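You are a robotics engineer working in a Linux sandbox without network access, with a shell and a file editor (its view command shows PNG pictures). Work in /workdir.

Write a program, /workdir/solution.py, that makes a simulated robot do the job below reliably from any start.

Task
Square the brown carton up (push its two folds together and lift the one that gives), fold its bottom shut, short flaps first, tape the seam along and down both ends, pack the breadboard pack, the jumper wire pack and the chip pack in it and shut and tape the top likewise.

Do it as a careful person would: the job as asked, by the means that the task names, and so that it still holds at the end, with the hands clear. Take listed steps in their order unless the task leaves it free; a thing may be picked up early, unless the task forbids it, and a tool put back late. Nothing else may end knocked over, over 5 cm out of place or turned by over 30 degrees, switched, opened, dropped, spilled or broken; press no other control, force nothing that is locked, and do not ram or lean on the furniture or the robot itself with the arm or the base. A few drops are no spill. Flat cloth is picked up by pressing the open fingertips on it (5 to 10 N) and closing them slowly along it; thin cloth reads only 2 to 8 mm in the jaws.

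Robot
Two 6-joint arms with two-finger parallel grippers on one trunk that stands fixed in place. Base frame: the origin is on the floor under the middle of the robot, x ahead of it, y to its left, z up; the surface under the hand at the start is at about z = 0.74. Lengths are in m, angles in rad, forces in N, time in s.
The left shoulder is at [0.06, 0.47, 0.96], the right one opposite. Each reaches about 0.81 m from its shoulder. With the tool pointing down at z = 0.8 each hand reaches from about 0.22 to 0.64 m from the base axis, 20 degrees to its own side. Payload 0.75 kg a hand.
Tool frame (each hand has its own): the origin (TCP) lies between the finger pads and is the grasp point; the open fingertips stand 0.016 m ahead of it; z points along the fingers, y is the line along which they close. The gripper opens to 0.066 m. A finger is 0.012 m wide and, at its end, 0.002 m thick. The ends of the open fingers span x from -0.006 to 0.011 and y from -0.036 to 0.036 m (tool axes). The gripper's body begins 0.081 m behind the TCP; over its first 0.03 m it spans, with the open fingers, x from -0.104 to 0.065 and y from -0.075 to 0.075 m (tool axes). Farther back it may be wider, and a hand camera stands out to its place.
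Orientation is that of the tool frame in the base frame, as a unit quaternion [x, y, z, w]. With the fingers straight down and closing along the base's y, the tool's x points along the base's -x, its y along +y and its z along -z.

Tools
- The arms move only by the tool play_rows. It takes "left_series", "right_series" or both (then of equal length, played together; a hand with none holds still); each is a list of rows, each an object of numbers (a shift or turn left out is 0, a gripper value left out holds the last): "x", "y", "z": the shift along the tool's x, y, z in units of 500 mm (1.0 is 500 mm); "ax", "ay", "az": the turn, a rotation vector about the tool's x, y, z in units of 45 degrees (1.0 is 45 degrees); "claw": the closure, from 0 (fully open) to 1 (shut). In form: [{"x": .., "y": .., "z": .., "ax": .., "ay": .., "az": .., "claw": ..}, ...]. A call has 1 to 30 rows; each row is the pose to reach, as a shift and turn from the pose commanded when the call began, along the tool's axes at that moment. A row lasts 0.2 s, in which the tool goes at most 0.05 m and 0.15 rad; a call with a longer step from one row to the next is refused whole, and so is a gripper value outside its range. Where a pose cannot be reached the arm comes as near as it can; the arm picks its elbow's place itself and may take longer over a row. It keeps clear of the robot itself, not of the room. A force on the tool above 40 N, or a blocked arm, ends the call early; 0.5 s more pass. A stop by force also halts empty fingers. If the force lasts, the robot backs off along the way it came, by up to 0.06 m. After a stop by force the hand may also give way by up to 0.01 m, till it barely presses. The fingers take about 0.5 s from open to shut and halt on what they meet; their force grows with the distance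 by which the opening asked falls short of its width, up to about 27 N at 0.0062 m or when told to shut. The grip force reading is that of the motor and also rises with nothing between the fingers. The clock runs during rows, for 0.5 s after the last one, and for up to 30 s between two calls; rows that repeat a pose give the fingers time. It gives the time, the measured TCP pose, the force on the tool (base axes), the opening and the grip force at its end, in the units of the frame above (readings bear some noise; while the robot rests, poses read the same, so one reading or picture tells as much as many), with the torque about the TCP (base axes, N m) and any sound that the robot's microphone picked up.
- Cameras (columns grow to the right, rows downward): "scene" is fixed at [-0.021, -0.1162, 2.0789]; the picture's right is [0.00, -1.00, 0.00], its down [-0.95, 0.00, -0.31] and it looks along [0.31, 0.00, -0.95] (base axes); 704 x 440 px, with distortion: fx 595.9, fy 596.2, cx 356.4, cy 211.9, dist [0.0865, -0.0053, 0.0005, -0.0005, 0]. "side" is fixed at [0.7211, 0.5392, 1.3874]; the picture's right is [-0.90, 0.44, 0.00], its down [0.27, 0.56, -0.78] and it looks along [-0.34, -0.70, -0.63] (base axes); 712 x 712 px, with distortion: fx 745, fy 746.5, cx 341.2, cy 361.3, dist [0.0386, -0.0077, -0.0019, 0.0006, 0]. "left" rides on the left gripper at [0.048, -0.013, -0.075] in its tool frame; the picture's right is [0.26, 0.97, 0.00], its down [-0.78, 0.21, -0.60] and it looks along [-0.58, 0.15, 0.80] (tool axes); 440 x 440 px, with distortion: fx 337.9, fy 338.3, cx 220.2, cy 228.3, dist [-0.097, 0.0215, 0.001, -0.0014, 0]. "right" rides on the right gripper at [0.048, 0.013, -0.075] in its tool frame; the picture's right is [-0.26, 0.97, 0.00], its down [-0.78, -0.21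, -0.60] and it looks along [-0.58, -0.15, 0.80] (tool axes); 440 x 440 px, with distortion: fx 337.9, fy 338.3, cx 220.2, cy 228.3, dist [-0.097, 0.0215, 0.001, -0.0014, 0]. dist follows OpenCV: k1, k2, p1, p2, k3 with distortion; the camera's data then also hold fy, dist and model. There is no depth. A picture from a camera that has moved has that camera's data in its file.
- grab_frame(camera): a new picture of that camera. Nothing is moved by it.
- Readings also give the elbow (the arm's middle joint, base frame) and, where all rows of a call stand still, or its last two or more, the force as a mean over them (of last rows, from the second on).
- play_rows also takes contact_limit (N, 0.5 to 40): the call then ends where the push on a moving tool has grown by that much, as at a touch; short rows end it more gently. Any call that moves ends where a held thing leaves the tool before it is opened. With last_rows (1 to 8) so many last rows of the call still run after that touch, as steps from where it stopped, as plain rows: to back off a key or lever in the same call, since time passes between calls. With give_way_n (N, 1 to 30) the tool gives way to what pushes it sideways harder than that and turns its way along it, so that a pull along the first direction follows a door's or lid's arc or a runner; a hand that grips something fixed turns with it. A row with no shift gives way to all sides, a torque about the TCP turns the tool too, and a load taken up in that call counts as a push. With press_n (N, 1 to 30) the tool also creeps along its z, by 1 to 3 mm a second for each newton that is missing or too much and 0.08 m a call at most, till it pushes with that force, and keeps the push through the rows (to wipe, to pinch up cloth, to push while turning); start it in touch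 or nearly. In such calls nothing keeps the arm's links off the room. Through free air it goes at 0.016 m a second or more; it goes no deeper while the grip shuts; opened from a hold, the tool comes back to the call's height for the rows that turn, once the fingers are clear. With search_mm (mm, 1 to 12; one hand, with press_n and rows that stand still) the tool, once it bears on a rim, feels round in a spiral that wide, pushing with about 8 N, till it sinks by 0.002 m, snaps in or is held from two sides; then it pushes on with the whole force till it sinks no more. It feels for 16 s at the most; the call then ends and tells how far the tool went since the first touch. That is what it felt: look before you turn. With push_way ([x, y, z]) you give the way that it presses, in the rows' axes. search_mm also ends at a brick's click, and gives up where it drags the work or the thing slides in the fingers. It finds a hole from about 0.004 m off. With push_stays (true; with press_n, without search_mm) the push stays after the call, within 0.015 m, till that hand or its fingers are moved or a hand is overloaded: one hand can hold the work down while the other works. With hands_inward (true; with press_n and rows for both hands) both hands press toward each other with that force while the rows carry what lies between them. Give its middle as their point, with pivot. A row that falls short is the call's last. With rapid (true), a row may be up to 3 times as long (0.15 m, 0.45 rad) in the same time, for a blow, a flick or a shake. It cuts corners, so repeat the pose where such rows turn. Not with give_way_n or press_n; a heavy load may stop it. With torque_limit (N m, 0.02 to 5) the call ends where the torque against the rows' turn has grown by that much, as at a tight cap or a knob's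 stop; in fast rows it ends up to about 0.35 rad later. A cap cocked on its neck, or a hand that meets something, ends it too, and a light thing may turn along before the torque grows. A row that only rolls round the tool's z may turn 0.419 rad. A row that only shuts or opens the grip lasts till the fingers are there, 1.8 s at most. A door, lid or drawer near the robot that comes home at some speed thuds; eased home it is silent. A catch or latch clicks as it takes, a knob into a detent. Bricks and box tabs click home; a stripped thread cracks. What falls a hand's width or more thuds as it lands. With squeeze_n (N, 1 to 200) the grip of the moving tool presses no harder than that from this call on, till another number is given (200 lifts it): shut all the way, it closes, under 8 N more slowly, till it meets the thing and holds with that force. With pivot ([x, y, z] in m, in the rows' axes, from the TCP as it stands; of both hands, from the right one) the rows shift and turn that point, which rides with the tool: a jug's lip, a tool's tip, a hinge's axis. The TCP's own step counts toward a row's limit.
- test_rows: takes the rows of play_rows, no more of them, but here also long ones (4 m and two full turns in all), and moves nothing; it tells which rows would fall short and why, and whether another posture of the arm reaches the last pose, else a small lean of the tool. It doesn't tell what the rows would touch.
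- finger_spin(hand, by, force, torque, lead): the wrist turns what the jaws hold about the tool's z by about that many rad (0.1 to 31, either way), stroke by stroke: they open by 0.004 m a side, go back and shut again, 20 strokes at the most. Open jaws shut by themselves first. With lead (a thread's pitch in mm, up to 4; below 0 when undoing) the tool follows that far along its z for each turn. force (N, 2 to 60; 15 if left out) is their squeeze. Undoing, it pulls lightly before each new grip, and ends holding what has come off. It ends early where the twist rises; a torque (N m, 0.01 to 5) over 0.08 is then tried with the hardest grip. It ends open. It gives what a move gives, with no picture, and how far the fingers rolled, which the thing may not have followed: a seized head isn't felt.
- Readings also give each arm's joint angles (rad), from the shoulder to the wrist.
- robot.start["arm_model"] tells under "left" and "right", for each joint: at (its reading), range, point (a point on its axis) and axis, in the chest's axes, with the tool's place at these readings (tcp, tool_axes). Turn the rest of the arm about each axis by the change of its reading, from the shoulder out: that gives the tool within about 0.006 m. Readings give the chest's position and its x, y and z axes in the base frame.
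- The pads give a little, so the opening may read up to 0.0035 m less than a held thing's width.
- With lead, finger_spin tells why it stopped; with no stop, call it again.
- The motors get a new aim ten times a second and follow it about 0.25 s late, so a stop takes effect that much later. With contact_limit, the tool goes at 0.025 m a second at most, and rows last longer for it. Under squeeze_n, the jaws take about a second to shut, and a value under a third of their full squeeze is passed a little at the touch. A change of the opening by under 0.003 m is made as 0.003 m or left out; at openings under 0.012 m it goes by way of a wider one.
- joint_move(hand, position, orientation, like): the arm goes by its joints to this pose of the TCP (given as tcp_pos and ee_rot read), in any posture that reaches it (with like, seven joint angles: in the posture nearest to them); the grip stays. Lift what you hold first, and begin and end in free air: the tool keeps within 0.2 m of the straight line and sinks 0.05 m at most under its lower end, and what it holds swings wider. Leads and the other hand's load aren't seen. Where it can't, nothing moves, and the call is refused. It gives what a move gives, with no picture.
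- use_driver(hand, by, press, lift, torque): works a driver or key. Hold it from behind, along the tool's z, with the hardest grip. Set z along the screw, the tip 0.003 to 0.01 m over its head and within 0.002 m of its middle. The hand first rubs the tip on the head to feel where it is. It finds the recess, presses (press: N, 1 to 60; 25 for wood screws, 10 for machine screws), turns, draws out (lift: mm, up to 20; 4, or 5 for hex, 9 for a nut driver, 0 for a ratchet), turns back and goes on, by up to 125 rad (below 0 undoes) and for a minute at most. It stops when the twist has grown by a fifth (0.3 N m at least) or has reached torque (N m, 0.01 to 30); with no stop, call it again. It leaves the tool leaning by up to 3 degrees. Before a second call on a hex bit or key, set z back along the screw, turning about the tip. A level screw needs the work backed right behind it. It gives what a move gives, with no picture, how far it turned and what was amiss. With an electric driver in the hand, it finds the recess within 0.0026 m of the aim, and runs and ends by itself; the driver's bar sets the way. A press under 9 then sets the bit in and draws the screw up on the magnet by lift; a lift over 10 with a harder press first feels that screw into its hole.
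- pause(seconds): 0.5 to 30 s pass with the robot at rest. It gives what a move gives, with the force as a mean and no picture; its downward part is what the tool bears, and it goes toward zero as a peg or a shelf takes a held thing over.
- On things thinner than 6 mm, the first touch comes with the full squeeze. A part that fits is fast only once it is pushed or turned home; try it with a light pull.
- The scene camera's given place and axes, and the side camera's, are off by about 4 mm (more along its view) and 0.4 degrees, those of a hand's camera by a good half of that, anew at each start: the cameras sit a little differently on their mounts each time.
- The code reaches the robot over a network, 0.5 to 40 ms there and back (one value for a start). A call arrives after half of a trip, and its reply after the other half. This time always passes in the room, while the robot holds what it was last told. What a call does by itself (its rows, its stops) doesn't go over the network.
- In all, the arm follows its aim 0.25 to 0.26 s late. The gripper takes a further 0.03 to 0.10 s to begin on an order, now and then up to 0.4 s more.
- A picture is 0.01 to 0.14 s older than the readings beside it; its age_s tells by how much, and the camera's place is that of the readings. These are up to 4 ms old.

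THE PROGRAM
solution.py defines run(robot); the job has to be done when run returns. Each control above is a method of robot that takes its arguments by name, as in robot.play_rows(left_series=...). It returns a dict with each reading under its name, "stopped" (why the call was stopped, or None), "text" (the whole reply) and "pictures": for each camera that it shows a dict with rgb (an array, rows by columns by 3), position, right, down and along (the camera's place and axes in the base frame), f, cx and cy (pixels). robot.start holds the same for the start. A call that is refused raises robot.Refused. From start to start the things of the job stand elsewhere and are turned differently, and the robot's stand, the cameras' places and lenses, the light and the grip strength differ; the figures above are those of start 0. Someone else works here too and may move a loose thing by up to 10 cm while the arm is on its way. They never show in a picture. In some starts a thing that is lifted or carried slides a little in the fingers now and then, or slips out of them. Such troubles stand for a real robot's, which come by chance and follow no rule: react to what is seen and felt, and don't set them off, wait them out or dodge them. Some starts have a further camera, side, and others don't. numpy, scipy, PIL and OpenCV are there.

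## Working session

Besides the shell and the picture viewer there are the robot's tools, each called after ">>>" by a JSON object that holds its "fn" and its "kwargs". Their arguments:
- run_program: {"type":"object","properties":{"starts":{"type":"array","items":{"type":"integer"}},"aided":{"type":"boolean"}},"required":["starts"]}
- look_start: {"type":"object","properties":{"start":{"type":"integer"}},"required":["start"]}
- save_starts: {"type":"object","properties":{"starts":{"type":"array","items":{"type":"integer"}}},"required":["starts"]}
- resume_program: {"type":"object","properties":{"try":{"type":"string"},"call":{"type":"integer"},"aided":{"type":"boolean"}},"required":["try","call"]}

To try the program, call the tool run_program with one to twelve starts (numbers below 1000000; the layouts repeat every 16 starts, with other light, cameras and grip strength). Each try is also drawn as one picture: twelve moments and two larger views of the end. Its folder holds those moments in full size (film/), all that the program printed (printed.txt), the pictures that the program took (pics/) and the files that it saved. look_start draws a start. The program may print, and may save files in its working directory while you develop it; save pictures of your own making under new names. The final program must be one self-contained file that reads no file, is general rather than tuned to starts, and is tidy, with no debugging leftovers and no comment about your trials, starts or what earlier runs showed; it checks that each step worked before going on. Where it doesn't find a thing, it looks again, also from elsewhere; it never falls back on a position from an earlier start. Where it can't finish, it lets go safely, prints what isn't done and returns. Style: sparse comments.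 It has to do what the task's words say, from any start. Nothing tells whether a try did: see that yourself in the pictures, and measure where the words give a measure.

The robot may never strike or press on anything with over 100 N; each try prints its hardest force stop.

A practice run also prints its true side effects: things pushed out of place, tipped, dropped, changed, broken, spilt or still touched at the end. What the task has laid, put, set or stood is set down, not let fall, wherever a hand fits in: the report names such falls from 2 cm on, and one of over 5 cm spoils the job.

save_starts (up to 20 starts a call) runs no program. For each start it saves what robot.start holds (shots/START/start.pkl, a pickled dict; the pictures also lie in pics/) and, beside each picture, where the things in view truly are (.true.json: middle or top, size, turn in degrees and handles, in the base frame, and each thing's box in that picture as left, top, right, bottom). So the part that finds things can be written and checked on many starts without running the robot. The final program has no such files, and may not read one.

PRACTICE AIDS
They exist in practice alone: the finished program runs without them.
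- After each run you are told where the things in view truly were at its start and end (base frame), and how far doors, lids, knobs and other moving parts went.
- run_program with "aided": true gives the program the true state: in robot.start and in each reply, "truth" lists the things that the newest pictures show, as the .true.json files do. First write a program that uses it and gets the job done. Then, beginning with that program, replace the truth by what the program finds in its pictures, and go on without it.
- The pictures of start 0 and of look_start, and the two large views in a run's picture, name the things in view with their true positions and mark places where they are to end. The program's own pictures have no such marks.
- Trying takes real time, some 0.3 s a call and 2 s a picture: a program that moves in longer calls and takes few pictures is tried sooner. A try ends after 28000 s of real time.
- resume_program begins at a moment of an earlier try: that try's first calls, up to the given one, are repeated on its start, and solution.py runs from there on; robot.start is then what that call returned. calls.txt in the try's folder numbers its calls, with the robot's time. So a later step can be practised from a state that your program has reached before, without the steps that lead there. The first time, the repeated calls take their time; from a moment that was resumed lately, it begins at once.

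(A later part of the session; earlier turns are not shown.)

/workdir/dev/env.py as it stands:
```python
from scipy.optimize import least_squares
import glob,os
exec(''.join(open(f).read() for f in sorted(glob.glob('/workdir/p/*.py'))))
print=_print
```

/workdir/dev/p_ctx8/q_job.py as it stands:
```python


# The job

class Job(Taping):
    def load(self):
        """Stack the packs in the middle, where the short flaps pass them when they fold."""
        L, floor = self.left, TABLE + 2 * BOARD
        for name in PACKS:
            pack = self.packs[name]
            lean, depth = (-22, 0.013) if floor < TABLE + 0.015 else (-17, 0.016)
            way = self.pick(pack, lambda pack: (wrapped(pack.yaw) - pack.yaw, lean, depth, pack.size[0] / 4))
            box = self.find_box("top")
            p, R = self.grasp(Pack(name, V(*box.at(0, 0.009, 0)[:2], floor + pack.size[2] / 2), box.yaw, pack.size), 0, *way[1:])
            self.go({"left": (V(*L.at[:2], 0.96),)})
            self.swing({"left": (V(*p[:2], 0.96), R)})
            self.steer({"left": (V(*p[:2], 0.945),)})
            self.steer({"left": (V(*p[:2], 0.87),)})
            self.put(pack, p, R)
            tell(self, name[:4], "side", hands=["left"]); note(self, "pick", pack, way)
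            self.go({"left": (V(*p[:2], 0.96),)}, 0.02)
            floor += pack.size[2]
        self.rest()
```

```bash
cd /workdir && cat p/q_job.py && grep -v "^ *$" runs/078_start27/dev.txt | cut -c1-220 | tail -90
```

```text
# The job

class Job(Taping):
    def retreat(self, hands=HANDS):
        """Draw the hands back from the work, and lay down what they still carry."""
        loaded = {h: holds() for h, holds in (("right", self.holds_gun), ("left", self.holds_pack)) if h in hands}
        for h in loaded:
            a = self.arm[h]
            a.relax()
            a.R = a.axes
            with suppress(Trouble):
                if not loaded[h] and 0.001 < a.width < 0.06:
                    self.go({h: (None, None, max(0.0, 0.6 - a.width / 0.066))}, hold=3)
                self.go({h: (a.at + 0.045 * (UP if a.R[2, 2] < -0.77 else -a.R[:, 2]),)}, 0.012)
                while a.at[2] < 1.0:
                    self.go({h: (a.at + UP * 0.05,)}, 0.02)
        for h in reversed(loaded):
            a, pose = self.arm[h], GUN_HIGH if h == "right" and loaded[h] else (REST[h], DOWN)
            a.use(np.zeros(3))
            try:
                self.travel(h, a.posture(*pose))
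            except self.robot.Refused:
                self.swing({h: pose})
                self.travel(h, a.posture(*pose))
        if loaded.get("left"):
            self.lay_aside()
        if loaded.get("right"):
            self.return_gun()
        self.carried = None
        self.rest(hands)

    def attempt(self, act, *arguments, hands=HANDS):
        try:
            return act(*arguments)
        except (Trouble, self.robot.Refused) as trouble:
            print(f"Trying again: {trouble}.")
        try:
            self.retreat(hands)
        except (Trouble, self.robot.Refused):
            self.retreat(hands)

    def until(self, act, done, ends, failure, tries=4):
        """Act on the carton till a look at it shows that done. ends: which way up it may be afterwards."""
        for _ in range(tries):
            self.attempt(act, self.carton)
            self.carton = self.attempt(self.find_carton, ends) or self.find_carton(ends)
            if done(self.carton):
                return
        raise Trouble(failure)

    def prepare(self):
        for h in HANDS:
            self.travel(h, posture(h, REST[h], DOWN))
        self.calibrate()
        self.table_edge = min(-0.62, np.percentile(GRID[self.look().plan("table", TABLE)][:, 1], 0.2))

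    def clear_table(self):
        """Set the packs aside on the bench, as the carton needs the table."""
        self.spots = dict(zip(reversed(PACKS), self.bench_spots()))
        self.rest()
        self.things = {name: self.search(name, partial(self.spot_pack, name), ["left"]) for name in PACKS}
        for _ in range(14):
            waiting = [pack for pack in self.things.values() if pack.ground < BENCH - 0.01]
            if not waiting:
                return self.rest()
            name = min(waiting, key=lambda pack: (self.way_aside(pack) is None, np.linalg.norm(pack.middle - SHOULDER["left"]))).name
            self.attempt(self.set_aside, name)
            self.things[name] = self.find_pack(name)
        raise Trouble("the packs could not be set aside")

    def square_up(self):
        self.carton = None
        self.until(lambda tube: self.square(), lambda tube: tube.shear > 65, ["side"], "the carton does not open", 5)

    def stand_up(self):
        self.until(self.stand, lambda carton: carton.end == "bottom", ["side", "bottom"], "the carton does not stand up")

    def fold(self):
        self.until(self.fold_short, lambda box: min(box.flaps[1::2]) > 50, [self.carton.end], "the short flaps do not stay down")

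    def seal(self, box):
        """Shut the long flaps, unless tape holds them already, and lay one strip."""
        goal = self.tape_place(box.end)
        if box.tape[:8].sum() > 1:
            if self.tape_room(box) < 0:
                return self.slide(box, goal)
            self.hold_aside(box)
        else:
            self.fold_long(box, goal)
            self.carton = box = self.examine(goal.c[:2], goal.yaw, [box.end], ["right"])
            if min(box.flaps[::2]) < 70:
                raise Trouble("the long flaps are not held shut")
        holding = self.left.at, self.left.R
        for _ in range(5):
            if self.attempt(self.start_strip, box, hands=["right"]):
                return self.end_strip(box)
            self.hold_down(*holding)
        raise Trouble("the strip could not be begun")

    def close(self):
        self.gun_home = None
        self.until(self.seal, lambda box: box.tape.all(), [self.carton.end], "the tape does not cover the seam and both ends", 5)
        for _ in range(3):
            if self.attempt(self.lay_out_gun, self.gun_home, self.gun_home.near):
                return self.rest()
        raise Trouble("the tape gun is not back in its place")

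    def shift(self, x, y, yaw):
        end = self.carton.end
        there = lambda box: abs(box.c[1] - y) < 0.02 and abs(box.yaw - yaw) < 7
        if not there(self.carton):
            self.until(lambda box: self.slide(box, Box(end, x, y, yaw)), there, [end], "the carton does not slide")

    def turn_over(self):
        def flip(box):
            self.shift(*TURN_AT, 0)
            self.flip(self.carton)

        self.until(flip, lambda box: box.end == "top", ["top", "bottom"], "the carton does not turn over")

    def load(self):
        self.shift(*LOAD_AT)
        floor = TABLE + 2 * BOARD
        self.things["carton"] = Pack("carton", self.carton.c, self.carton.yaw, V(SHORT + 0.01, LONG + 0.01, 2 * HIGH))
        for name in PACKS:
            self.until(lambda box: self.stow(name, box, floor), lambda box: self.packed(name, box), ["top"], f"the {name} is not in the carton", 6)
            floor += self.things.pop(name).size[2]


STEPS = (("find the carton", Job.prepare), ("clear the table", Job.clear_table), ("square the carton up", Job.square_up),
         ("stand it bottom up", Job.stand_up), ("fold the short bottom flaps", Job.fold), ("shut and tape the bottom", Job.close),
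         ("turn it over", Job.turn_over), ("pack the three packs", Job.load), ("fold the short top flaps", Job.fold),
         ("shut and tape the top", Job.close))


def run(robot):
    job = Job(robot)
    for k, (_, step) in enumerate(STEPS):
        try:
            step(job)
        except Exception as trouble:
            with suppress(Trouble, robot.Refused):
                job.retreat()
            print(f"Stopped: {trouble}. Not done: {', '.join(what for what, _ in STEPS[k:])}.")
            return
    print("The carton is packed, shut and taped at both ends.")
<113,3,70@336> ro 1,115,-17 sl 2,-1,-5 e 2,-8,-3 P -1,-3,6 w28 | -1,-1,-1 29
<110,1,70@337> ro -1,116,-20 sl 3,-1,-6 e -0,-7,-0 P -2,-6,3 w33 | -1,-1,-1 29
<107,7,70@338> ro -1,116,-19 sl 3,-1,-7 e 0,-5,-3 P -3,-8,5 w35 | -1,-1,-1 29
<104,9,70@339> ro 1,116,-11 sl 4,-1,-8 e 2,-5,5 P 3,3,6 w38 | -1,-1,-1 29
<101,12,70@340> ro -1,115,-10 sl 4,-1,-8 e 0,-2,3 P 1,-1,3 w40 | -1,-1,-1 29
<98,14,70@341> ro -2,115,-23 sl 4,-1,-11 e -1,-5,-5 P -4,-10,4 w50 | -1,-1,-1 29
<95,15,70@342> ro -3,116,-13 sl 4,-2,-11 e 0,-2,6 P 2,-1,4 w50 | -1,-1,-1 29
<95,-4,67@343> ro -2,116,-37 sl 5,-2,-12 e -0,-2,3 P 1,-1,3 w52 | -1,-1,-1 29
<95,-23,63@344> ro -5,117,-63 sl 4,-2,-12 e -1,-4,-5 P -2,-10,5 w52 | -1,-1,-1 29
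snap<130,-38,60@345> ro -2,164,-67 sl 5,-2,-12 e -0,5,2 P 3,8,4 w52 | -1,-1,-1 29
<144,-20,50@346> ro -3,174,-58 sl 4,-2,-12 e -2,-1,-9 P -3,-7,5 w52 | -1,-1,-1 29
<144,20,36@347> ro 2,182,-1 sl 4,-1,-11 e 1,3,-2 P -3,-6,3 w50 | -1,-1,-1 29
<144,70,15@348> ro 3,169,65 sl 1,0,-6 e 0,4,2 P -3,-4,1 w35 | -1,-1,-1 29
    90,90,90,90:1388 26,85,49,80:1743 25,82,-8,75:2150 -48,84,-8,70:2736 n725 0.94
[bottom] 346,-125 y30 s93 90,90,90,90 T###########... err 2,-0,0 <@364> bbf=90 fbf=90 lbf=90 lw=87 rbf=90 | 281,-158,861 y-60 t90 
    90,90,90,90:1338 28,82,40,83:1501 28,79,-7,75:2062 3,-6,13,70:2429 n737 0.96
[bottom] 341,-126 y37 s95 90,90,90,90 T#######.###... err -0,1,0 <@385> bbf=90 fbf=90 lbf=90 lw=87 rbf=90 | 282,-167,861 y-53 t90 
<gun@392> ('406,-422', 'y7 s1') true 371,-436,769 y7 t0 err 0,-2
<-146,-49,18@408> ro -1,-151,-43 sl -1,-0,0 e 3,-4,8 P 0,-1,3 w18 | -2,-0,-1 37
Trying again: the right arm cannot reach [ 0.411 -0.237  1.058].
!!@408 the right arm cannot reach [ 0.411 -0.237  1.058] [('start_strip', 1623), ('roll', 1582), ('order', 231)]
<gun@424> ('400,-421', 'y7 s1') true 366,-436,769 y8 t0 err -1,-1
<-146,-49,18@436> ro -2,-147,-42 sl 0,-0,-0 e 2,-2,9 P 0,-0,4 w18 | -2,-1,-1 37
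Trying again: the right arm cannot reach [ 0.411 -0.237  1.057].
!!@436 the right arm cannot reach [ 0.411 -0.237  1.057] [('start_strip', 1623), ('roll', 1582), ('order', 231)]
<gun@451> ('399,-422', 'y8 s1') true 364,-436,769 y8 t0 err -0,-2
<-146,-49,18@467> ro -1,-150,-44 sl -1,-1,-0 e 4,-4,8 P 1,-1,4 w18 | -2,-2,-1 37
Trying again: the right arm cannot reach [ 0.41  -0.237  1.058].
!!@467 the right arm cannot reach [ 0.41  -0.237  1.058] [('start_strip', 1623), ('roll', 1582), ('order', 231)]
<gun@483> ('400,-420', 'y8 s1') true 366,-435,769 y8 t0 err -0,-1
<-146,-49,18@499> ro -2,-149,-44 sl 0,-1,-0 e 2,-3,9 P 1,-1,2 w18 | -0,-2,-1 37
Trying again: the right arm cannot reach [ 0.41  -0.237  1.057].
!!@499 the right arm cannot reach [ 0.41  -0.237  1.057] [('start_strip', 1623), ('roll', 1582), ('order', 231)]
<gun@515> ('402,-422', 'y7 s1') true 367,-436,769 y7 t0 err -0,-2
<-146,-49,18@531> ro -2,-147,-44 sl -1,-0,-0 e 3,-2,8 P 0,-0,3 w18 | 1,-2,-1 37
Trying again: the right arm cannot reach [ 0.41  -0.237  1.057].
!!@531 the right arm cannot reach [ 0.41  -0.237  1.057] [('start_strip', 1623), ('roll', 1582), ('order', 231)]
Trying again: the strip could not be begun.
!!@543 the strip could not be begun [('seal', 1750)]
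    91,90,90,90:1332 23,82,50,85:1495 23,78,-10,80:2167 5,70,-7,78:2537 n752 0.93
[bottom] 347,-122 y38 s95 91,90,90,90 T#######.###... err -0,1,0 <@556> bbf=90 fbf=90 lbf=90 lw=87 rbf=90 | 288,-165,861 y-52 t90 
<gun@563> ('401,-421', 'y8 s1') true 366,-436,769 y8 t0 err 1,-1
<-146,-49,18@579> ro 2,-150,-42 sl 1,0,0 e 3,-3,9 P -0,-1,3 w18 | -3,-2,-1 38
Trying again: the right arm cannot reach [ 0.42  -0.228  1.058].
!!@579 the right arm cannot reach [ 0.42  -0.228  1.058] [('start_strip', 1623), ('roll', 1582), ('order', 231)]
<gun@593> ('400,-421', 'y8 s1') true 366,-436,769 y8 t0 err -1,-1
<-146,-49,18@607> ro 2,-148,-43 sl -0,1,-0 e 2,-3,9 P 0,-0,3 w18 | -3,-2,-1 38
Trying again: the right arm cannot reach [ 0.419 -0.228  1.058].
!!@607 the right arm cannot reach [ 0.419 -0.228  1.058] [('start_strip', 1623), ('roll', 1582), ('order', 231)]
<gun@621> ('401,-421', 'y8 s1') true 366,-436,769 y8 t0 err 0,-1
<-146,-49,18@633> ro 2,-147,-40 sl 0,-0,-0 e 4,-2,10 P -1,-0,2 w18 | -2,-2,-1 38
Trying again: the right arm cannot reach [ 0.42  -0.228  1.058].
!!@633 the right arm cannot reach [ 0.42  -0.228  1.058] [('start_strip', 1623), ('roll', 1582), ('order', 231)]
<gun@648> ('398,-421', 'y8 s1') true 364,-436,769 y8 t0 err -0,-1
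<-146,-49,18@662> ro 3,-147,-44 sl -2,1,-0 e 4,-2,8 P -0,-1,2 w18 | -2,-4,-1 38
Trying again: the right arm cannot reach [ 0.419 -0.228  1.058].
!!@662 the right arm cannot reach [ 0.419 -0.228  1.058] [('start_strip', 1623), ('roll', 1582), ('order', 231)]
<gun@677> ('402,-421', 'y8 s1') true 367,-436,769 y8 t0 err 0,-1
<-146,-49,18@692> ro 2,-147,-41 sl -0,0,-1 e 3,-3,10 P 0,-0,3 w18 | 1,-2,-1 39
Trying again: the right arm cannot reach [ 0.42  -0.228  1.058].
!!@692 the right arm cannot reach [ 0.42  -0.228  1.058] [('start_strip', 1623), ('roll', 1582), ('order', 231)]
Trying again: the strip could not be begun.
!!@704 the strip could not be begun [('seal', 1750)]
    90,90,90,90:1462 36,81,51,83:1689 35,77,-6,75:2218 8,70,-4,78:2617 n741 0.94
[bottom] 350,-118 y38 s95 90,90,90,90 T###########... err 1,0,-1 <@717> bbf=90 fbf=89 lbf=90 lw=87 rbf=90 | 291,-161,861 y-51 t90 
<gun@724> ('399,-422', 'y7 s1') true 364,-436,769 y7 t0 err -0,-2
<-146,-49,18@740> ro -2,-149,-45 sl -0,-0,-0 e 3,-2,8 P 0,-1,2 w18 | -1,-1,-1 39
Trying again: the right arm cannot reach [ 0.423 -0.224  1.058].
!!@740 the right arm cannot reach [ 0.423 -0.224  1.058] [('start_strip', 1623), ('roll', 1582), ('order', 231)]
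<gun@754> ('401,-421', 'y8 s1') true 367,-436,769 y8 t0 err -1,-1
<-146,-49,18@766> ro -1,-148,-42 sl -0,-0,-0 e 3,-2,8 P -1,-1,3 w18 | -1,0,-1 39
Trying again: the right arm cannot reach [ 0.423 -0.224  1.059].
!!@766 the right arm cannot reach [ 0.423 -0.224  1.059] [('start_strip', 1623), ('roll', 1582), ('order', 231)]
<gun@781> ('400,-421', 'y8 s1') true 365,-436,769 y8 t0 err 0,-1
<-146,-49,18@795> ro 2,-148,-42 sl 0,0,-0 e 3,-4,9 P 0,-1,3 w18 | -1,0,-1 39
Trying again: the right arm cannot reach [ 0.423 -0.223  1.058].
!!@795 the right arm cannot reach [ 0.423 -0.223  1.058] [('start_strip', 1623), ('roll', 1582), ('order', 231)]
<gun@810> ('400,-420', 'y8 s1') true 366,-435,769 y8 t0 err -1,-2
<-146,-49,18@824> ro -1,-148,-45 sl -2,-0,-0 e 3,-3,8 P -0,0,3 w18 | 0,-0,-1 39
Trying again: the right arm cannot reach [ 0.423 -0.223  1.058].
!!@824 the right arm cannot reach [ 0.423 -0.223  1.058] [('start_strip', 1623), ('roll', 1582), ('order', 231)]
<gun@839> ('403,-421', 'y7 s1') true 369,-436,769 y7 t0 err -1,-1
<-146,-49,18@854> ro 3,-148,-43 sl -0,0,-0 e 4,-2,8 P 0,-1,4 w18 | 0,-0,-1 39
Trying again: the right arm cannot reach [ 0.421 -0.228  1.057].
!!@854 the right arm cannot reach [ 0.421 -0.228  1.057] [('start_strip', 1623), ('roll', 1582), ('order', 231)]
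Trying again: the strip could not be begun.
!!@866 the strip could not be begun [('seal', 1750)]
    90,90,90,90:1553 20,82,48,84:1672 20,77,-1,81:2105 4,70,-3,75:2542 n768 0.91
[bottom] 352,-112 y39 s95 90,90,90,90 T###########... err 0,1,-0 <@879> bbf=90 fbf=88 lbf=90 lw=87 rbf=90 | 294,-156,861 y-51 t90 
EXC Trouble('the tape does not cover the seam and both ends') [('<lambda>', 1883), ('close', 1754), ('until', 1701)] call 879
```

```bash
cd /workdir && grep -v "^ *$" runs/078_start27/dev.txt | cut -c1-200 | head -n -90 | tail -62
```

```text
== cal 0
cal 0,0,-0,1,1,-3 -0,0,-0,-0,2,4
== park 46
<pick@62> jump 364,147,753 164 180,0 ('-1,1,5', 1)
<pick@77> chip 248,61,752 123 180,24 ('-2,-1,9', 1)
<pick@93> brea 570,131,750 115 180,-12 ('-1,-1,7', 1)
== square 102
drag 2 111
<pop@142> lw=29 | 341,-43,742 y-89 t0 | L 342,57,748 e 0,0,0 P 2,-13,0 | R 343,-265,817 e 0,0,0 P 0,12,-1 
    84:1344 84:1344 52:5095 47:5471 n778 0.96
[side] 348,-75 y-0 s85  T err 1,0,-0 <@166> lw=84 | 347,-75,742 y-90 t0 
== stand 166
    1,-1,0,1:1861 1,-1,0,73:1987 1,93,0,2:2119 1,93,0,94:2189 n744 0.95
[bottom] 345,-77 y0 s91 1,-1,0,1 T.............. err 1,3,0 <@193> lw=90 | 272,-80,861 y-90 t90 
== short 193
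    0,68,1,80:1484 1,69,1,82:1486 0,68,2,3:1813 1,2,1,80:1821 n698 0.91
[bottom] 340,-74 y1 s92 0,68,1,80 T.............. err 1,3,-0 <@212> lbf=67 lw=88 rbf=68 | 267,-76,861 y-89 t90 
== close 212
    91,90,90,90:745 33,80,40,80:870 33,75,-7,75:1167 -2,69,-5,70:1267 n384 0.97
[bottom] 347,-132 y30 s93 91,90,90,90 T.............. err -1,2,-0 <@250> bbf=90 btf=4 fbf=90 lbf=90 lw=87 rbf=90 | 284,-167,861 y-60 t90 
<gun@253> ('398,-420', 'y8 s1') true 363,-434,769 y8 t0 err -0,-2
<-146,-49,18@269> ro 3,-146,-44 sl -0,0,-2 e 4,-4,8 P 1,-0,2 w18 | 0,-2,-1 30
<-124,-47,7@270> ro -2,-121,-49 sl -2,0,-1 e 1,1,0 P -2,-1,3 w18 | 0,-2,-1 30
<-116,-47,6@271> ro -2,-119,-51 sl -1,0,4 e 1,11,1 P -2,4,5 w28 | 0,-2,-1 30
<-113,-47,6@272> ro 0,-118,-52 sl -0,1,4 e -2,8,0 P 0,3,5 w28 | 0,-2,-1 30
<-110,-47,6@273> ro 1,-119,-51 sl 1,1,4 e -1,6,1 P 1,3,6 w28 | 0,-2,-1 30
<-107,-47,6@274> ro 5,-118,-49 sl 2,1,4 e 2,3,2 P 3,4,5 w28 | 0,-2,-1 30
<-104,-47,6@275> ro 3,-118,-50 sl -1,1,5 e 3,2,3 P 2,4,4 w28 | 0,-2,-1 30
<-101,-47,6@276> ro 3,-119,-51 sl -0,1,5 e -0,1,2 P 4,4,5 w30 | 0,-2,-1 30
<-98,-47,6@277> ro 5,-117,-52 sl 2,2,6 e 0,2,0 P 1,4,3 w35 | 0,-2,-1 30
<-95,-47,6@278> ro 1,-119,-54 sl 1,1,7 e -2,1,-1 P 2,6,6 w35 | 0,-2,-1 30
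<-146,-40,18@279> ro 9,-156,-44 sl 1,2,1 e 3,-6,1 P -1,-0,2 w21 | 0,-2,-1 30
Trying again: the tape does not take.
!!@280 the tape does not take [('start_strip', 1627)]
<gun@295> ('405,-419', 'y9 s1') true 370,-435,769 y9 t0 err 0,-1
<-146,-49,18@311> ro 4,-146,-41 sl -1,1,-1 e 3,-4,8 P 0,-1,3 w18 | 2,-2,-1 30
<-124,-47,7@312> ro 3,-121,-46 sl -0,1,-1 e 1,1,1 P -3,-0,3 w18 | 2,-2,-1 30
~<-116,-47,6@313> ro 2,-118,-47 sl -1,1,3 e 0,8,1 P -2,2,3 w26 | 2,-2,-1 30
<-113,-47,6@314> ro 1,-119,-48 sl -1,1,3 e -0,6,0 P 0,4,4 w26 | 2,-2,-1 30
<-110,-47,6@315> ro 2,-118,-46 sl -2,1,3 e 1,3,2 P 3,4,6 w26 | 2,-2,-1 30
<-107,-47,6@316> ro 3,-118,-46 sl -0,1,4 e 1,2,2 P 2,5,6 w26 | 2,-2,-1 30
<-104,-47,6@317> ro 6,-119,-47 sl 1,2,5 e 1,1,2 P 4,5,5 w28 | 2,-2,-1 30
<-101,-28,9@318> ro 3,-118,-29 sl -1,1,6 e -1,2,-0 P 0,4,5 w30 | 2,-2,-1 30
<-98,-28,9@319> ro 3,-117,-27 sl -0,1,6 e 1,-0,1 P 1,5,5 w33 | 2,-2,-1 30
<-95,-28,9@320> ro 6,-118,-27 sl 0,2,7 e 1,-1,1 P 3,5,5 w35 | 2,-2,-1 30
~<-95,-9,12@321> ro 4,-119,-10 sl 0,2,8 e -1,0,-1 P 2,5,6 w35 | 2,-2,-1 30
<-118,22,18@322> ro 10,-128,21 sl 0,3,1 e 0,-5,1 P -1,0,6 w21 | 2,-2,-1 30
<-96,22,18@323> ro 10,-100,21 sl 2,3,1 e -1,-1,1 P 2,2,5 w21 | 2,-2,-1 30
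~<-96,12,16@324> ro 7,-96,13 sl 1,2,2 e 0,5,2 P -2,-0,-5 w21 | 2,-2,-1 30
~<-45,12,14@325> ro 1,-57,12 sl -0,-0,2 e 3,-7,1 P 2,3,-5 w21 | 2,-2,-1 30
~~<30,12,16@330> ro -4,22,11 sl -1,-1,1 e 1,-4,1 P 2,4,-7 w21 | -1,-1,-1 29
~~<98,12,24@331> ro -2,82,12 sl 0,-1,5 e -2,-1,-4 P 1,3,-3 w28 | -1,-1,-1 29
<112,16,50@332> ro -3,113,10 sl -0,0,0 e -4,0,-3 P 2,6,6 w18 | -1,-1,-1 29
<120,-4,70@333> ro 3,119,-8 sl 0,1,-0 e -1,-2,1 P 3,7,4 w18 | -1,-1,-1 29
<120,-10,70@334> ro 3,119,-12 sl -0,1,0 e -0,-1,2 P -2,-4,3 w18 | -1,-1,-1 29
<116,-10,70@335> ro 1,116,-32 sl 2,-1,-5 e 1,-10,-5 P -4,-10,4 w30 | -1,-1,-1 29
```

```bash
cd /workdir && grep -v "^ *$" runs/078_start28/dev.txt | cut -c1-170 | awk '/<gun@/{n++} n>=1 && n<=2' | head -60; cat p/z_dev.py | sed -n 1,112p | grep -n "ro \|def " | head -30
```

```text
<gun@268> ('527,-424', 'y13 s1') true 493,-441,769 y13 t0 err 1,-2
<-146,-49,18@283> ro 0,-149,-42 sl -0,0,-1 e 3,-3,9 P 1,-1,2 w18 | 1,-2,-1 35
<-124,-47,7@284> ro -3,-123,-45 sl -0,-0,-1 e 2,-0,3 P -3,-0,4 w18 | 1,-2,-1 35
~<-116,-47,6@285> ro -4,-117,-47 sl -2,-0,0 e 2,1,2 P -3,5,4 w18 | 1,-2,-1 35
<-113,-47,6@286> ro -5,-117,-50 sl 0,-0,1 e -1,-1,-1 P 2,5,5 w18 | 1,-2,-1 35
~<-110,-28,9@287> ro -4,-116,-32 sl 0,0,1 e -1,-2,-2 P 3,6,6 w21 | 1,-2,-1 35
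~<-110,-9,12@288> ro -3,-118,-13 sl 0,0,2 e -0,-1,-2 P -1,5,6 w18 | 1,-2,-1 35
<-118,22,18@289> ro -2,-122,25 sl 0,0,1 e 2,-0,5 P 1,1,6 w18 | 1,-2,-1 35
<-96,22,18@290> ro -4,-99,19 sl -0,0,1 e -1,0,-1 P 3,1,6 w18 | 1,-2,-1 35
~<-96,12,16@291> ro -6,-94,12 sl -1,-0,0 e -1,4,1 P -2,1,-6 w18 | 1,-2,-1 35
~<-45,12,14@292> ro -5,-53,12 sl -1,-0,1 e 1,-5,1 P 2,2,-6 w18 | 1,-1,-1 35
~~<30,12,16@297> ro -6,21,11 sl -1,-1,1 e 1,-6,1 P 2,4,-6 w18 | 2,7,-1 34
~~<98,12,24@298> ro -1,89,11 sl -1,-0,0 e 1,-7,1 P 2,4,-7 w18 | 2,7,-1 34
~<112,16,50@299> ro -8,113,10 sl -0,-0,1 e -6,3,-4 P 2,5,6 w18 | 2,7,-1 34
<120,-4,70@300> ro -5,117,5 sl -0,-1,1 e -1,0,10 P 2,4,1 w18 | 2,7,-1 34
<120,-10,70@301> ro -4,121,1 sl -0,-1,0 e -1,4,13 P 2,1,-0 w18 | 2,7,-1 34
~<116,-10,70@302> ro -9,123,-24 sl 2,-3,-2 e -1,5,-6 P -0,-8,2 w24 | 1,7,-1 34
<113,-3,70@303> ro -13,123,-28 sl 3,-4,-5 e -2,2,-10 P -4,-15,6 w27 | 1,7,-1 34
<110,-19,67@304> ro -13,125,-39 sl 4,-4,-7 e -1,-0,2 P -4,-14,4 w34 | 1,7,-1 34
<107,-11,67@305> ro -13,123,-37 sl 4,-5,-9 e 1,-2,-1 P -5,-13,4 w40 | 1,7,-1 34
<104,-24,63@306> ro -12,124,-48 sl 4,-5,-9 e 0,-1,0 P -4,-13,4 w40 | 1,7,-1 34
<101,-24,63@307> ro -13,124,-48 sl 5,-5,-9 e 0,1,-0 P -4,-13,4 w40 | 1,7,-1 34
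<130,-38,60@308> ro -13,145,-54 sl 5,-5,-8 e 0,-7,6 P 3,5,5 w40 | 1,7,-1 34
<144,-20,50@309> ro -13,166,-46 sl 4,-5,-9 e 1,-3,-7 P -3,-6,4 w40 | 1,7,-1 34
<144,20,36@310> ro -8,172,9 sl 4,-4,-8 e 3,2,-0 P -4,-5,3 w40 | 1,7,-1 34
snap<144,70,15@311> ro 2,167,70 sl 2,-0,-6 e 2,2,2 P -3,-4,2 w30 | 1,7,-1 34
    90,90,90,90:1084 37,80,38,80:1235 38,73,-2,75:1774 2,71,-1,70:1892 n650 0.99
[bottom] 342,-109 y35 s93 90,90,90,90 T############.. err 1,-1,-0 <@327> bbf=90 fbf=90 lbf=90 lw=89 rbf=90 | 282,-148,861 y-55 t90 
    90,90,90,90:1061 26,80,41,80:1253 25,75,-4,75:1876 4,70,-2,70:2238 n695 1.00
[bottom] 343,-116 y39 s93 90,90,90,90 T############.. err -0,-0,1 <@348> bbf=90 fbf=90 lbf=90 lw=89 rbf=90 | 286,-159,861 y-52 t90 
<gun@355> ('531,-424', 'y13 s1') true 497,-442,769 y12 t0 err 1,-1
<-146,-49,18@367> ro 1,-147,-40 sl -1,0,-1 e 5,-3,10 P -0,1,3 w18 | -0,-1,-1 38
Trying again: the right arm cannot reach [ 0.435 -0.206  1.058].
!!@367 the right arm cannot reach [ 0.435 -0.206  1.058] [('start_strip', 1623), ('roll', 1582), ('order', 231)]
4:def ff(v, k=1): return ','.join(f'{x*k:.0f}' for x in v)
7:    def __init__(s, robot, n=0): s.r = robot; s.start = robot.start; s.Refused = robot.Refused; s.n = n; s.truth = robot.start.get('truth', []); s.job = None; s.last = robot.start
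8:    def __getattr__(s, name):
9:        def call(**kw):
23:def truth(J, cam=None):
26:def tell(J, tag='', cam=None, hands=(), gun=False):
35:def gtell(J, box, u, z, lean):
40:        def res(x):
44:        s += ' ro ' + ff(box.W.T @ (c + G @ V(0.141, -0.05, 0) - box.at(0, 0, 0.002)), 1e3) + ' sl ' + ff(np.degrees(rlog(R0.T @ G)))
48:def truebox(T):
55:def print(*a, end='\n'):
58:def after(name, f):
60:    def new(J, *a, **k):
63:def _exam(J, b, *a):
66:def _pick(J, r, name, *a):
73:def retreat(J, *a):
77:def _init(e, *a): import sys; Exception.__init__(e, *a); sys.last_value = e
80:def _gun(J, g, *a):
88:    def persistent_id(s, o): return o.__name__ if isinstance(o, type) and globals().get(o.__name__) is o and o.__module__ == Done.__module__ else None
90:    def persistent_load(s, n): return globals()[n]
91:def mark(J, name):
94:def devrun(robot, stages):
111:def DBG(fits, cost, errors):
```

```bash
cd /workdir; sed -n '/^class Gun/,$p' p/c_eye.py; cat dev/wall.py
```

```text
class Gun:
    """The lying tape gun: the middle c of its roll and the way its nose points. side is -1 if it lies the wrong way up."""

    def __init__(self, x, y, yaw, side=1):
        self.c, self.yaw, self.side, self.W = V(x, y, TABLE), yaw, side, Rz(yaw)

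    def model(self):
        roll = [V(0.054 * cos(a), 0.054 * sin(a), z) for a in range(0, 360, 10) for z in (0.005, 0.054)]
        handle = block(V(-0.1243, -0.0258 * self.side, 0.0295), np.eye(3), (0.128, 0.021, 0.028))
        return {kind: self.c + np.array([part]) @ self.W.T for kind, part in (("roll", roll), ("red", handle))}

    def refitted(self, views, doubt=0.01):
        pose, agree = fitted(views, lambda *pose: Gun(*pose, self.side).model(), (*self.c[:2], self.yaw), (doubt, doubt, 500 * doubt))
        return Gun(*pose, self.side), agree

    def grip(self, back=0.0843, pitch=-38, lean=0, spin=0):
        """The TCP's pose on the handle."""
        return self.c + self.W @ V(-back, -0.027 * self.side, 0.026), self.W @ Rx(lean) @ Ry(pitch) @ DOWN @ Rz(spin)

    def apart(self, other):
        return np.linalg.norm(other.c - self.c), wrapped(other.yaw - self.yaw, 360)

    def near(self, other):
        far, turned = self.apart(other)
        return far < 0.02 and abs(turned) < 10

    def toward(self, other, part):
        """On the way to the other pose, the shift comes before the turn."""
        yaw = self.yaw + self.apart(other)[1] * part ** 2
        start, end = (gun.c - gun.W[:, 0] * 0.037 for gun in (self, other))
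        x, y, _ = start + (end - start) * part * (2 - part) + Rz(yaw)[:, 0] * 0.037
        return Gun(x, y, yaw, self.side)
import sys; exec(open('/workdir/dev/env.py').read())
import glob,pickle,builtins
from scipy.optimize import least_squares
def gunpose(g,axes):
    c=V(*g['centre']); hd=V(*g['handles'][0])-c; R0=axes@GUN_TOOL.T; y=math.radians(g['yaw'])
    def res(x):
        G=rv(x)@R0
        return np.r_[(G@V(-0.0935,-0.0175,0)-hd)/0.0005,(math.degrees(math.acos(np.clip(G[2,2],-1,1)))-g['tilt'])/0.4,(G[1,0]*math.cos(y)-G[0,0]*math.sin(y))/0.01,x/0.2]
    G=rv(least_squares(res,np.zeros(3)).x)@R0; return c+G@V(0.141,-0.05,0),G,R0
def rows(R):
    L=pickle.load(open(R+'/log.pkl','rb')); M=pickle.load(open(R+'/marks.pkl','rb'))
    J=_U(_io.BytesIO(list(M.values())[-1][1])).load(); off=J['arm']['right'].offsets
    for e in L:
        if e[0]!='move': continue
        r=e[2]; T={t['name'].replace('brown carton ',''):t for t in r.get('truth',[])}; g=T.get('red tape gun')
        if not g or g['centre'][2]<0.79 or 'brown carton' not in T or truebox(T) is None: continue
        tb=truebox(T); W=Rz(tb[3]); axes=fk('right',joints_of(r,'right')+off)[1]; ro,G,R0=gunpose(g,axes)
        v,u,z=W.T@(ro-tb[:3]); z-=0.002
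        if abs(abs(u)-WALL)>0.006 or z>0: continue
        sh=T.get('left wall',T.get('right wall',{'now':88}))['now']; ax=W.T@G[:,2]; ax*=np.sign(ax[0]); a0=W.T@R0[:,2]; a0*=np.sign(a0[0])
        yield e[3],'b' if tb[2]>0.88 else 't',u,v,z,math.degrees(math.atan2(ax[1],ax[0])),math.degrees(math.atan2(a0[1],a0[0])),math.degrees(math.asin(ax[2])),sh,(r.get('heard') or '').count('rip'),-(W.T@V(*r['right_contact_force']))
if __name__=='__main__':
  for a in sys.argv[1:]:
    for R in sorted(glob.glob(f'/workdir/runs/{a}*')):
        builtins.print(R[-11:])
        for n,end,u,v,z,yaw,yaw0,cant,sh,rip,P in rows(R): builtins.print(f"  {n} {end} u{u*1e3:.1f} v{v*1e3:.0f} z{z*1e3:.0f} yaw {yaw:.1f} ({yaw0:.1f}) cant {cant:.1f} lw{sh:.1f} P{P[1]:.0f} {'RIP'*rip}")
```

```bash
cd /workdir && python3 dev/wall.py 078_start27 078_start28 078_start31 078_start32 077 2>&1 | awk 'NR<=110'
```

```text
078_start27
  270 b u-118.4 v-3 z-49 yaw 1.3 (-0.3) cant 0.0 lw87.3 P-1 
  271 b u-116.6 v-3 z-51 yaw -0.2 (-1.5) cant 0.1 lw87.3 P4 
  272 b u-116.2 v-1 z-52 yaw -0.6 (-0.9) cant 1.0 lw87.3 P3 
  273 b u-116.6 v-0 z-51 yaw -1.5 (-0.7) cant 1.1 lw87.3 P3 
  274 b u-116.2 v4 z-49 yaw -2.6 (-0.4) cant 2.0 lw87.3 P4 
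  275 b u-116.3 v2 z-49 yaw 0.6 (-0.5) cant 1.0 lw87.3 P4 
  276 b u-116.8 v2 z-51 yaw -0.2 (-0.8) cant 1.0 lw87.3 P4 
  277 b u-115.2 v4 z-52 yaw -1.9 (-0.6) cant 2.0 lw87.3 P4 
  278 b u-117.2 v-0 z-53 yaw -1.1 (-0.3) cant 1.1 lw87.3 P5 
  312 b u-119.2 v0 z-45 yaw -0.1 (-0.4) cant 1.0 lw87.4 P-0 
  313 b u-116.6 v-0 z-47 yaw -0.4 (-1.3) cant 1.0 lw87.4 P2 RIP
  314 b u-117.3 v-1 z-47 yaw 0.3 (-1.0) cant 1.0 lw87.4 P4 
  315 b u-115.9 v-0 z-46 yaw 1.9 (-0.5) cant 1.0 lw87.4 P4 
  316 b u-116.2 v1 z-46 yaw 0.0 (-0.6) cant 1.0 lw87.4 P5 
  317 b u-116.9 v4 z-46 yaw -1.9 (-0.6) cant 2.0 lw87.4 P5 
  318 b u-116.7 v0 z-29 yaw 0.8 (-0.4) cant 1.0 lw87.4 P4 
  319 b u-115.7 v1 z-27 yaw 0.1 (-0.2) cant 1.1 lw87.4 P5 
  320 b u-116.8 v3 z-27 yaw -0.2 (-0.3) cant 1.9 lw87.4 P5 
  321 b u-117.5 v2 z-9 yaw -0.4 (-0.5) cant 1.9 lw87.4 P5 RIP
  333 b u119.5 v2 z-8 yaw 1.3 (0.7) cant -0.0 lw87.4 P7 
  334 b u119.5 v2 z-12 yaw 1.3 (0.5) cant -0.0 lw87.4 P-4 
  335 b u117.1 v0 z-31 yaw -1.5 (0.1) cant 0.0 lw87.4 P-10 
  336 b u116.0 v0 z-16 yaw -1.5 (0.3) cant 0.0 lw87.4 P-3 
  337 b u116.6 v-2 z-19 yaw -1.9 (0.5) cant 1.0 lw87.4 P-6 
  338 b u116.6 v-2 z-18 yaw -1.9 (0.6) cant 1.0 lw87.4 P-8 
  339 b u116.3 v0 z-11 yaw -2.5 (0.6) cant 2.0 lw87.4 P3 
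  340 b u115.4 v-2 z-10 yaw -2.7 (0.3) cant 2.0 lw87.4 P-0 
  341 b u115.7 v-3 z-23 yaw -2.4 (0.9) cant 2.0 lw87.4 P-10 
  342 b u116.8 v-3 z-12 yaw -2.9 (0.7) cant 2.0 lw87.4 P-1 
  343 b u116.9 v-2 z-36 yaw -3.4 (0.7) cant 3.0 lw87.4 P-1 
  344 b u117.4 v-5 z-63 yaw -3.5 (0.8) cant 2.0 lw87.4 P-10 
078_start28
  284 b u-121.6 v-2 z-44 yaw 0.8 (0.5) cant 6.0 lw89.0 P-0 
  285 b u-115.1 v-3 z-46 yaw 1.9 (0.3) cant 6.0 lw89.0 P5 RIP
  286 b u-115.8 v-4 z-50 yaw -0.1 (0.1) cant 4.0 lw89.0 P5 
  287 b u-114.0 v-3 z-31 yaw 0.6 (0.8) cant -0.1 lw89.0 P6 RIP
  288 b u-116.6 v-3 z-12 yaw 0.7 (0.7) cant -0.1 lw89.0 P5 RIP
  302 b u116.5 v-13 z-23 yaw -1.5 (1.6) cant 1.0 lw89.0 P-8 RIP
  303 b u116.2 v-17 z-28 yaw -2.9 (1.6) cant 1.0 lw89.0 P-15 
  304 b u117.4 v-17 z-38 yaw -3.8 (1.8) cant 1.0 lw89.1 P-14 
  305 b u116.3 v-17 z-37 yaw -5.1 (1.4) cant 1.0 lw89.1 P-13 
  306 b u116.9 v-16 z-48 yaw -4.7 (1.7) cant 1.0 lw89.1 P-13 
  307 b u117.3 v-17 z-48 yaw -5.1 (1.9) cant 1.0 lw89.1 P-13 
078_start31
  291 b u-115.2 v1 z-45 yaw -2.7 (0.4) cant 6.0 lw87.8 P4 RIP
  292 b u-115.4 v-1 z-47 yaw -0.8 (0.4) cant 5.9 lw87.8 P4 
  293 b u-116.1 v-6 z-30 yaw -0.5 (0.5) cant 1.0 lw87.8 P5 RIP
  294 b u-114.7 v-5 z-10 yaw 1.0 (0.7) cant -0.9 lw87.8 P5 RIP
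  306 b u116.7 v-1 z-5 yaw 0.5 (1.0) cant -1.0 lw87.8 P5 
  307 b u115.8 v-2 z-6 yaw 0.2 (0.8) cant -1.0 lw87.8 P-5 
  308 b u115.4 v-9 z-21 yaw -2.3 (1.1) cant 0.0 lw87.9 P-9 RIP
  309 b u116.2 v-8 z-21 yaw -2.5 (0.7) cant -0.0 lw87.9 P-10 
  310 b u115.4 v-10 z-27 yaw -2.7 (1.2) cant -0.0 lw87.9 P-14 
  311 b u117.0 v-10 z-36 yaw -3.7 (1.3) cant 1.0 lw87.9 P-14 
  312 b u116.8 v-15 z-49 yaw -6.3 (1.0) cant 0.0 lw87.9 P-13 RIP
  577 t u-115.6 v-0 z-46 yaw -0.0 (-0.0) cant -6.0 lw87.9 P6 RIP
  578 t u-116.3 v0 z-48 yaw -1.1 (-0.1) cant -4.1 lw87.9 P4 
  579 t u-115.1 v-4 z-28 yaw 2.0 (0.5) cant -1.0 lw87.9 P3 RIP
  580 t u-115.5 v-1 z-10 yaw -0.7 (0.2) cant -0.0 lw87.9 P4 RIP
  592 t u116.6 v-2 z-4 yaw -0.6 (0.1) cant -2.0 lw87.9 P6 
  593 t u117.0 v1 z-11 yaw 0.3 (0.4) cant -1.1 lw87.9 P-3 
  594 t u117.1 v1 z-13 yaw -0.4 (0.3) cant -0.0 lw87.9 P1 RIP
  595 t u116.6 v-7 z-21 yaw -3.1 (0.7) cant 0.0 lw87.9 P-12 
  596 t u116.2 v-10 z-29 yaw -3.7 (0.4) cant -0.0 lw87.9 P-13 
  597 t u117.4 v-10 z-34 yaw -4.2 (0.9) cant 0.0 lw87.9 P-14 
  598 t u116.6 v-17 z-54 yaw -8.1 (0.5) cant 0.0 lw87.9 P-11 RIP
078_start32
  346 b u-116.3 v-1 z-45 yaw -0.7 (-0.5) cant 6.0 lw88.1 P3 RIP
  347 b u-114.0 v-2 z-47 yaw -1.0 (0.1) cant 3.9 lw88.1 P5 
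  348 b u-114.6 v-1 z-30 yaw -0.7 (-0.4) cant -0.1 lw88.1 P4 RIP
  349 b u-115.3 v-2 z-11 yaw 0.7 (0.9) cant -0.0 lw88.1 P5 RIP
  361 b u116.4 v-1 z-3 yaw -0.3 (0.3) cant -1.0 lw88.1 P5 
  362 b u118.9 v-2 z-11 yaw -0.7 (0.1) cant -1.0 lw88.1 P0 
  363 b u116.0 v-3 z-13 yaw -1.7 (0.5) cant 0.1 lw88.1 P-1 RIP
  364 b u117.1 v-3 z-22 yaw -1.9 (0.5) cant -0.0 lw88.1 P-12 
  365 b u115.4 v-7 z-30 yaw -2.2 (0.5) cant -1.0 lw88.1 P-12 
  366 b u115.4 v-8 z-35 yaw -2.6 (0.6) cant -1.0 lw88.1 P-12 
  367 b u117.1 v-9 z-55 yaw -3.1 (0.8) cant -1.0 lw88.1 P-11 RIP
  636 t u-117.2 v4 z-47 yaw 1.6 (0.5) cant -6.0 lw88.2 P5 
  637 t u-116.3 v6 z-49 yaw 0.2 (0.4) cant -5.0 lw88.2 P5 
  638 t u-115.7 v5 z-50 yaw 1.8 (1.1) cant -3.0 lw88.2 P4 RIP
  639 t u-114.5 v9 z-28 yaw 0.4 (1.0) cant 2.0 lw88.2 P3 RIP
  640 t u-116.9 v8 z-10 yaw 1.6 (0.4) cant 2.0 lw88.2 P3 RIP
  653 t u116.4 v3 z-6 yaw 1.2 (0.7) cant -0.0 lw88.2 P1 
  654 t u116.1 v3 z-10 yaw 0.9 (0.9) cant 0.0 lw88.2 P2 RIP
  655 t u115.6 v0 z-16 yaw 1.3 (1.7) cant 1.0 lw88.2 P-14 
  656 t u116.2 v0 z-29 yaw 1.8 (2.0) cant 1.0 lw88.2 P-14 RIP
  657 t u116.9 v3 z-49 yaw -2.0 (-0.8) cant 1.0 lw88.2 P-12 RIP
077_start21
  283 b u-121.4 v8 z-46 yaw 1.9 (-0.2) cant 6.0 lw87.5 P1 
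  284 b u-115.5 v10 z-47 yaw -1.2 (-0.6) cant 6.9 lw87.5 P5 
  285 b u-117.8 v10 z-48 yaw -1.1 (-0.1) cant 5.0 lw87.5 P2 
  286 b u-116.6 v8 z-48 yaw 2.6 (-0.2) cant 2.0 lw87.5 P3 
  287 b u-118.1 v9 z-48 yaw 0.5 (0.3) cant 2.1 lw87.5 P4 
  288 b u-116.7 v8 z-47 yaw 1.9 (0.1) cant 2.0 lw87.5 P4 
  289 b u-115.2 v11 z-49 yaw -1.5 (-0.1) cant 2.9 lw87.5 P5 RIP
  290 b u-116.1 v11 z-32 yaw 0.8 (0.5) cant 3.0 lw87.5 P5 RIP
  291 b u-117.5 v13 z-10 yaw -1.7 (0.3) cant 4.1 lw87.5 P4 RIP
  303 b u116.0 v9 z-7 yaw 1.1 (0.5) cant -0.0 lw87.4 P7 
  304 b u115.9 v10 z-10 yaw 1.5 (0.4) cant -0.0 lw87.4 P2 
  305 b u115.3 v7 z-21 yaw -0.9 (-0.5) cant 1.0 lw87.4 P3 
  306 b u116.3 v6 z-25 yaw -1.5 (0.1) cant 1.0 lw87.4 P-10 
  307 b u115.2 v5 z-15 yaw -1.8 (0.1) cant 1.0 lw87.4 P-5 
  308 b u115.7 v5 z-14 yaw -2.0 (0.1) cant 1.0 lw87.4 P-1 
  309 b u115.0 v4 z-12 yaw -2.8 (-0.1) cant 2.0 lw87.4 P-3 
  310 b u115.5 v-2 z-26 yaw -3.5 (0.5) cant 2.0 lw87.4 P-12 RIP
  311 b u115.1 v-2 z-34 yaw -3.5 (1.0) cant 2.0 lw87.4 P-11 
  312 b u115.3 v0 z-40 yaw -3.5 (0.8) cant 1.9 lw87.4 P-7 RIP
  313 b u117.1 v-2 z-56 yaw -4.5 (0.4) cant 1.0 lw87.4 P-11 
```

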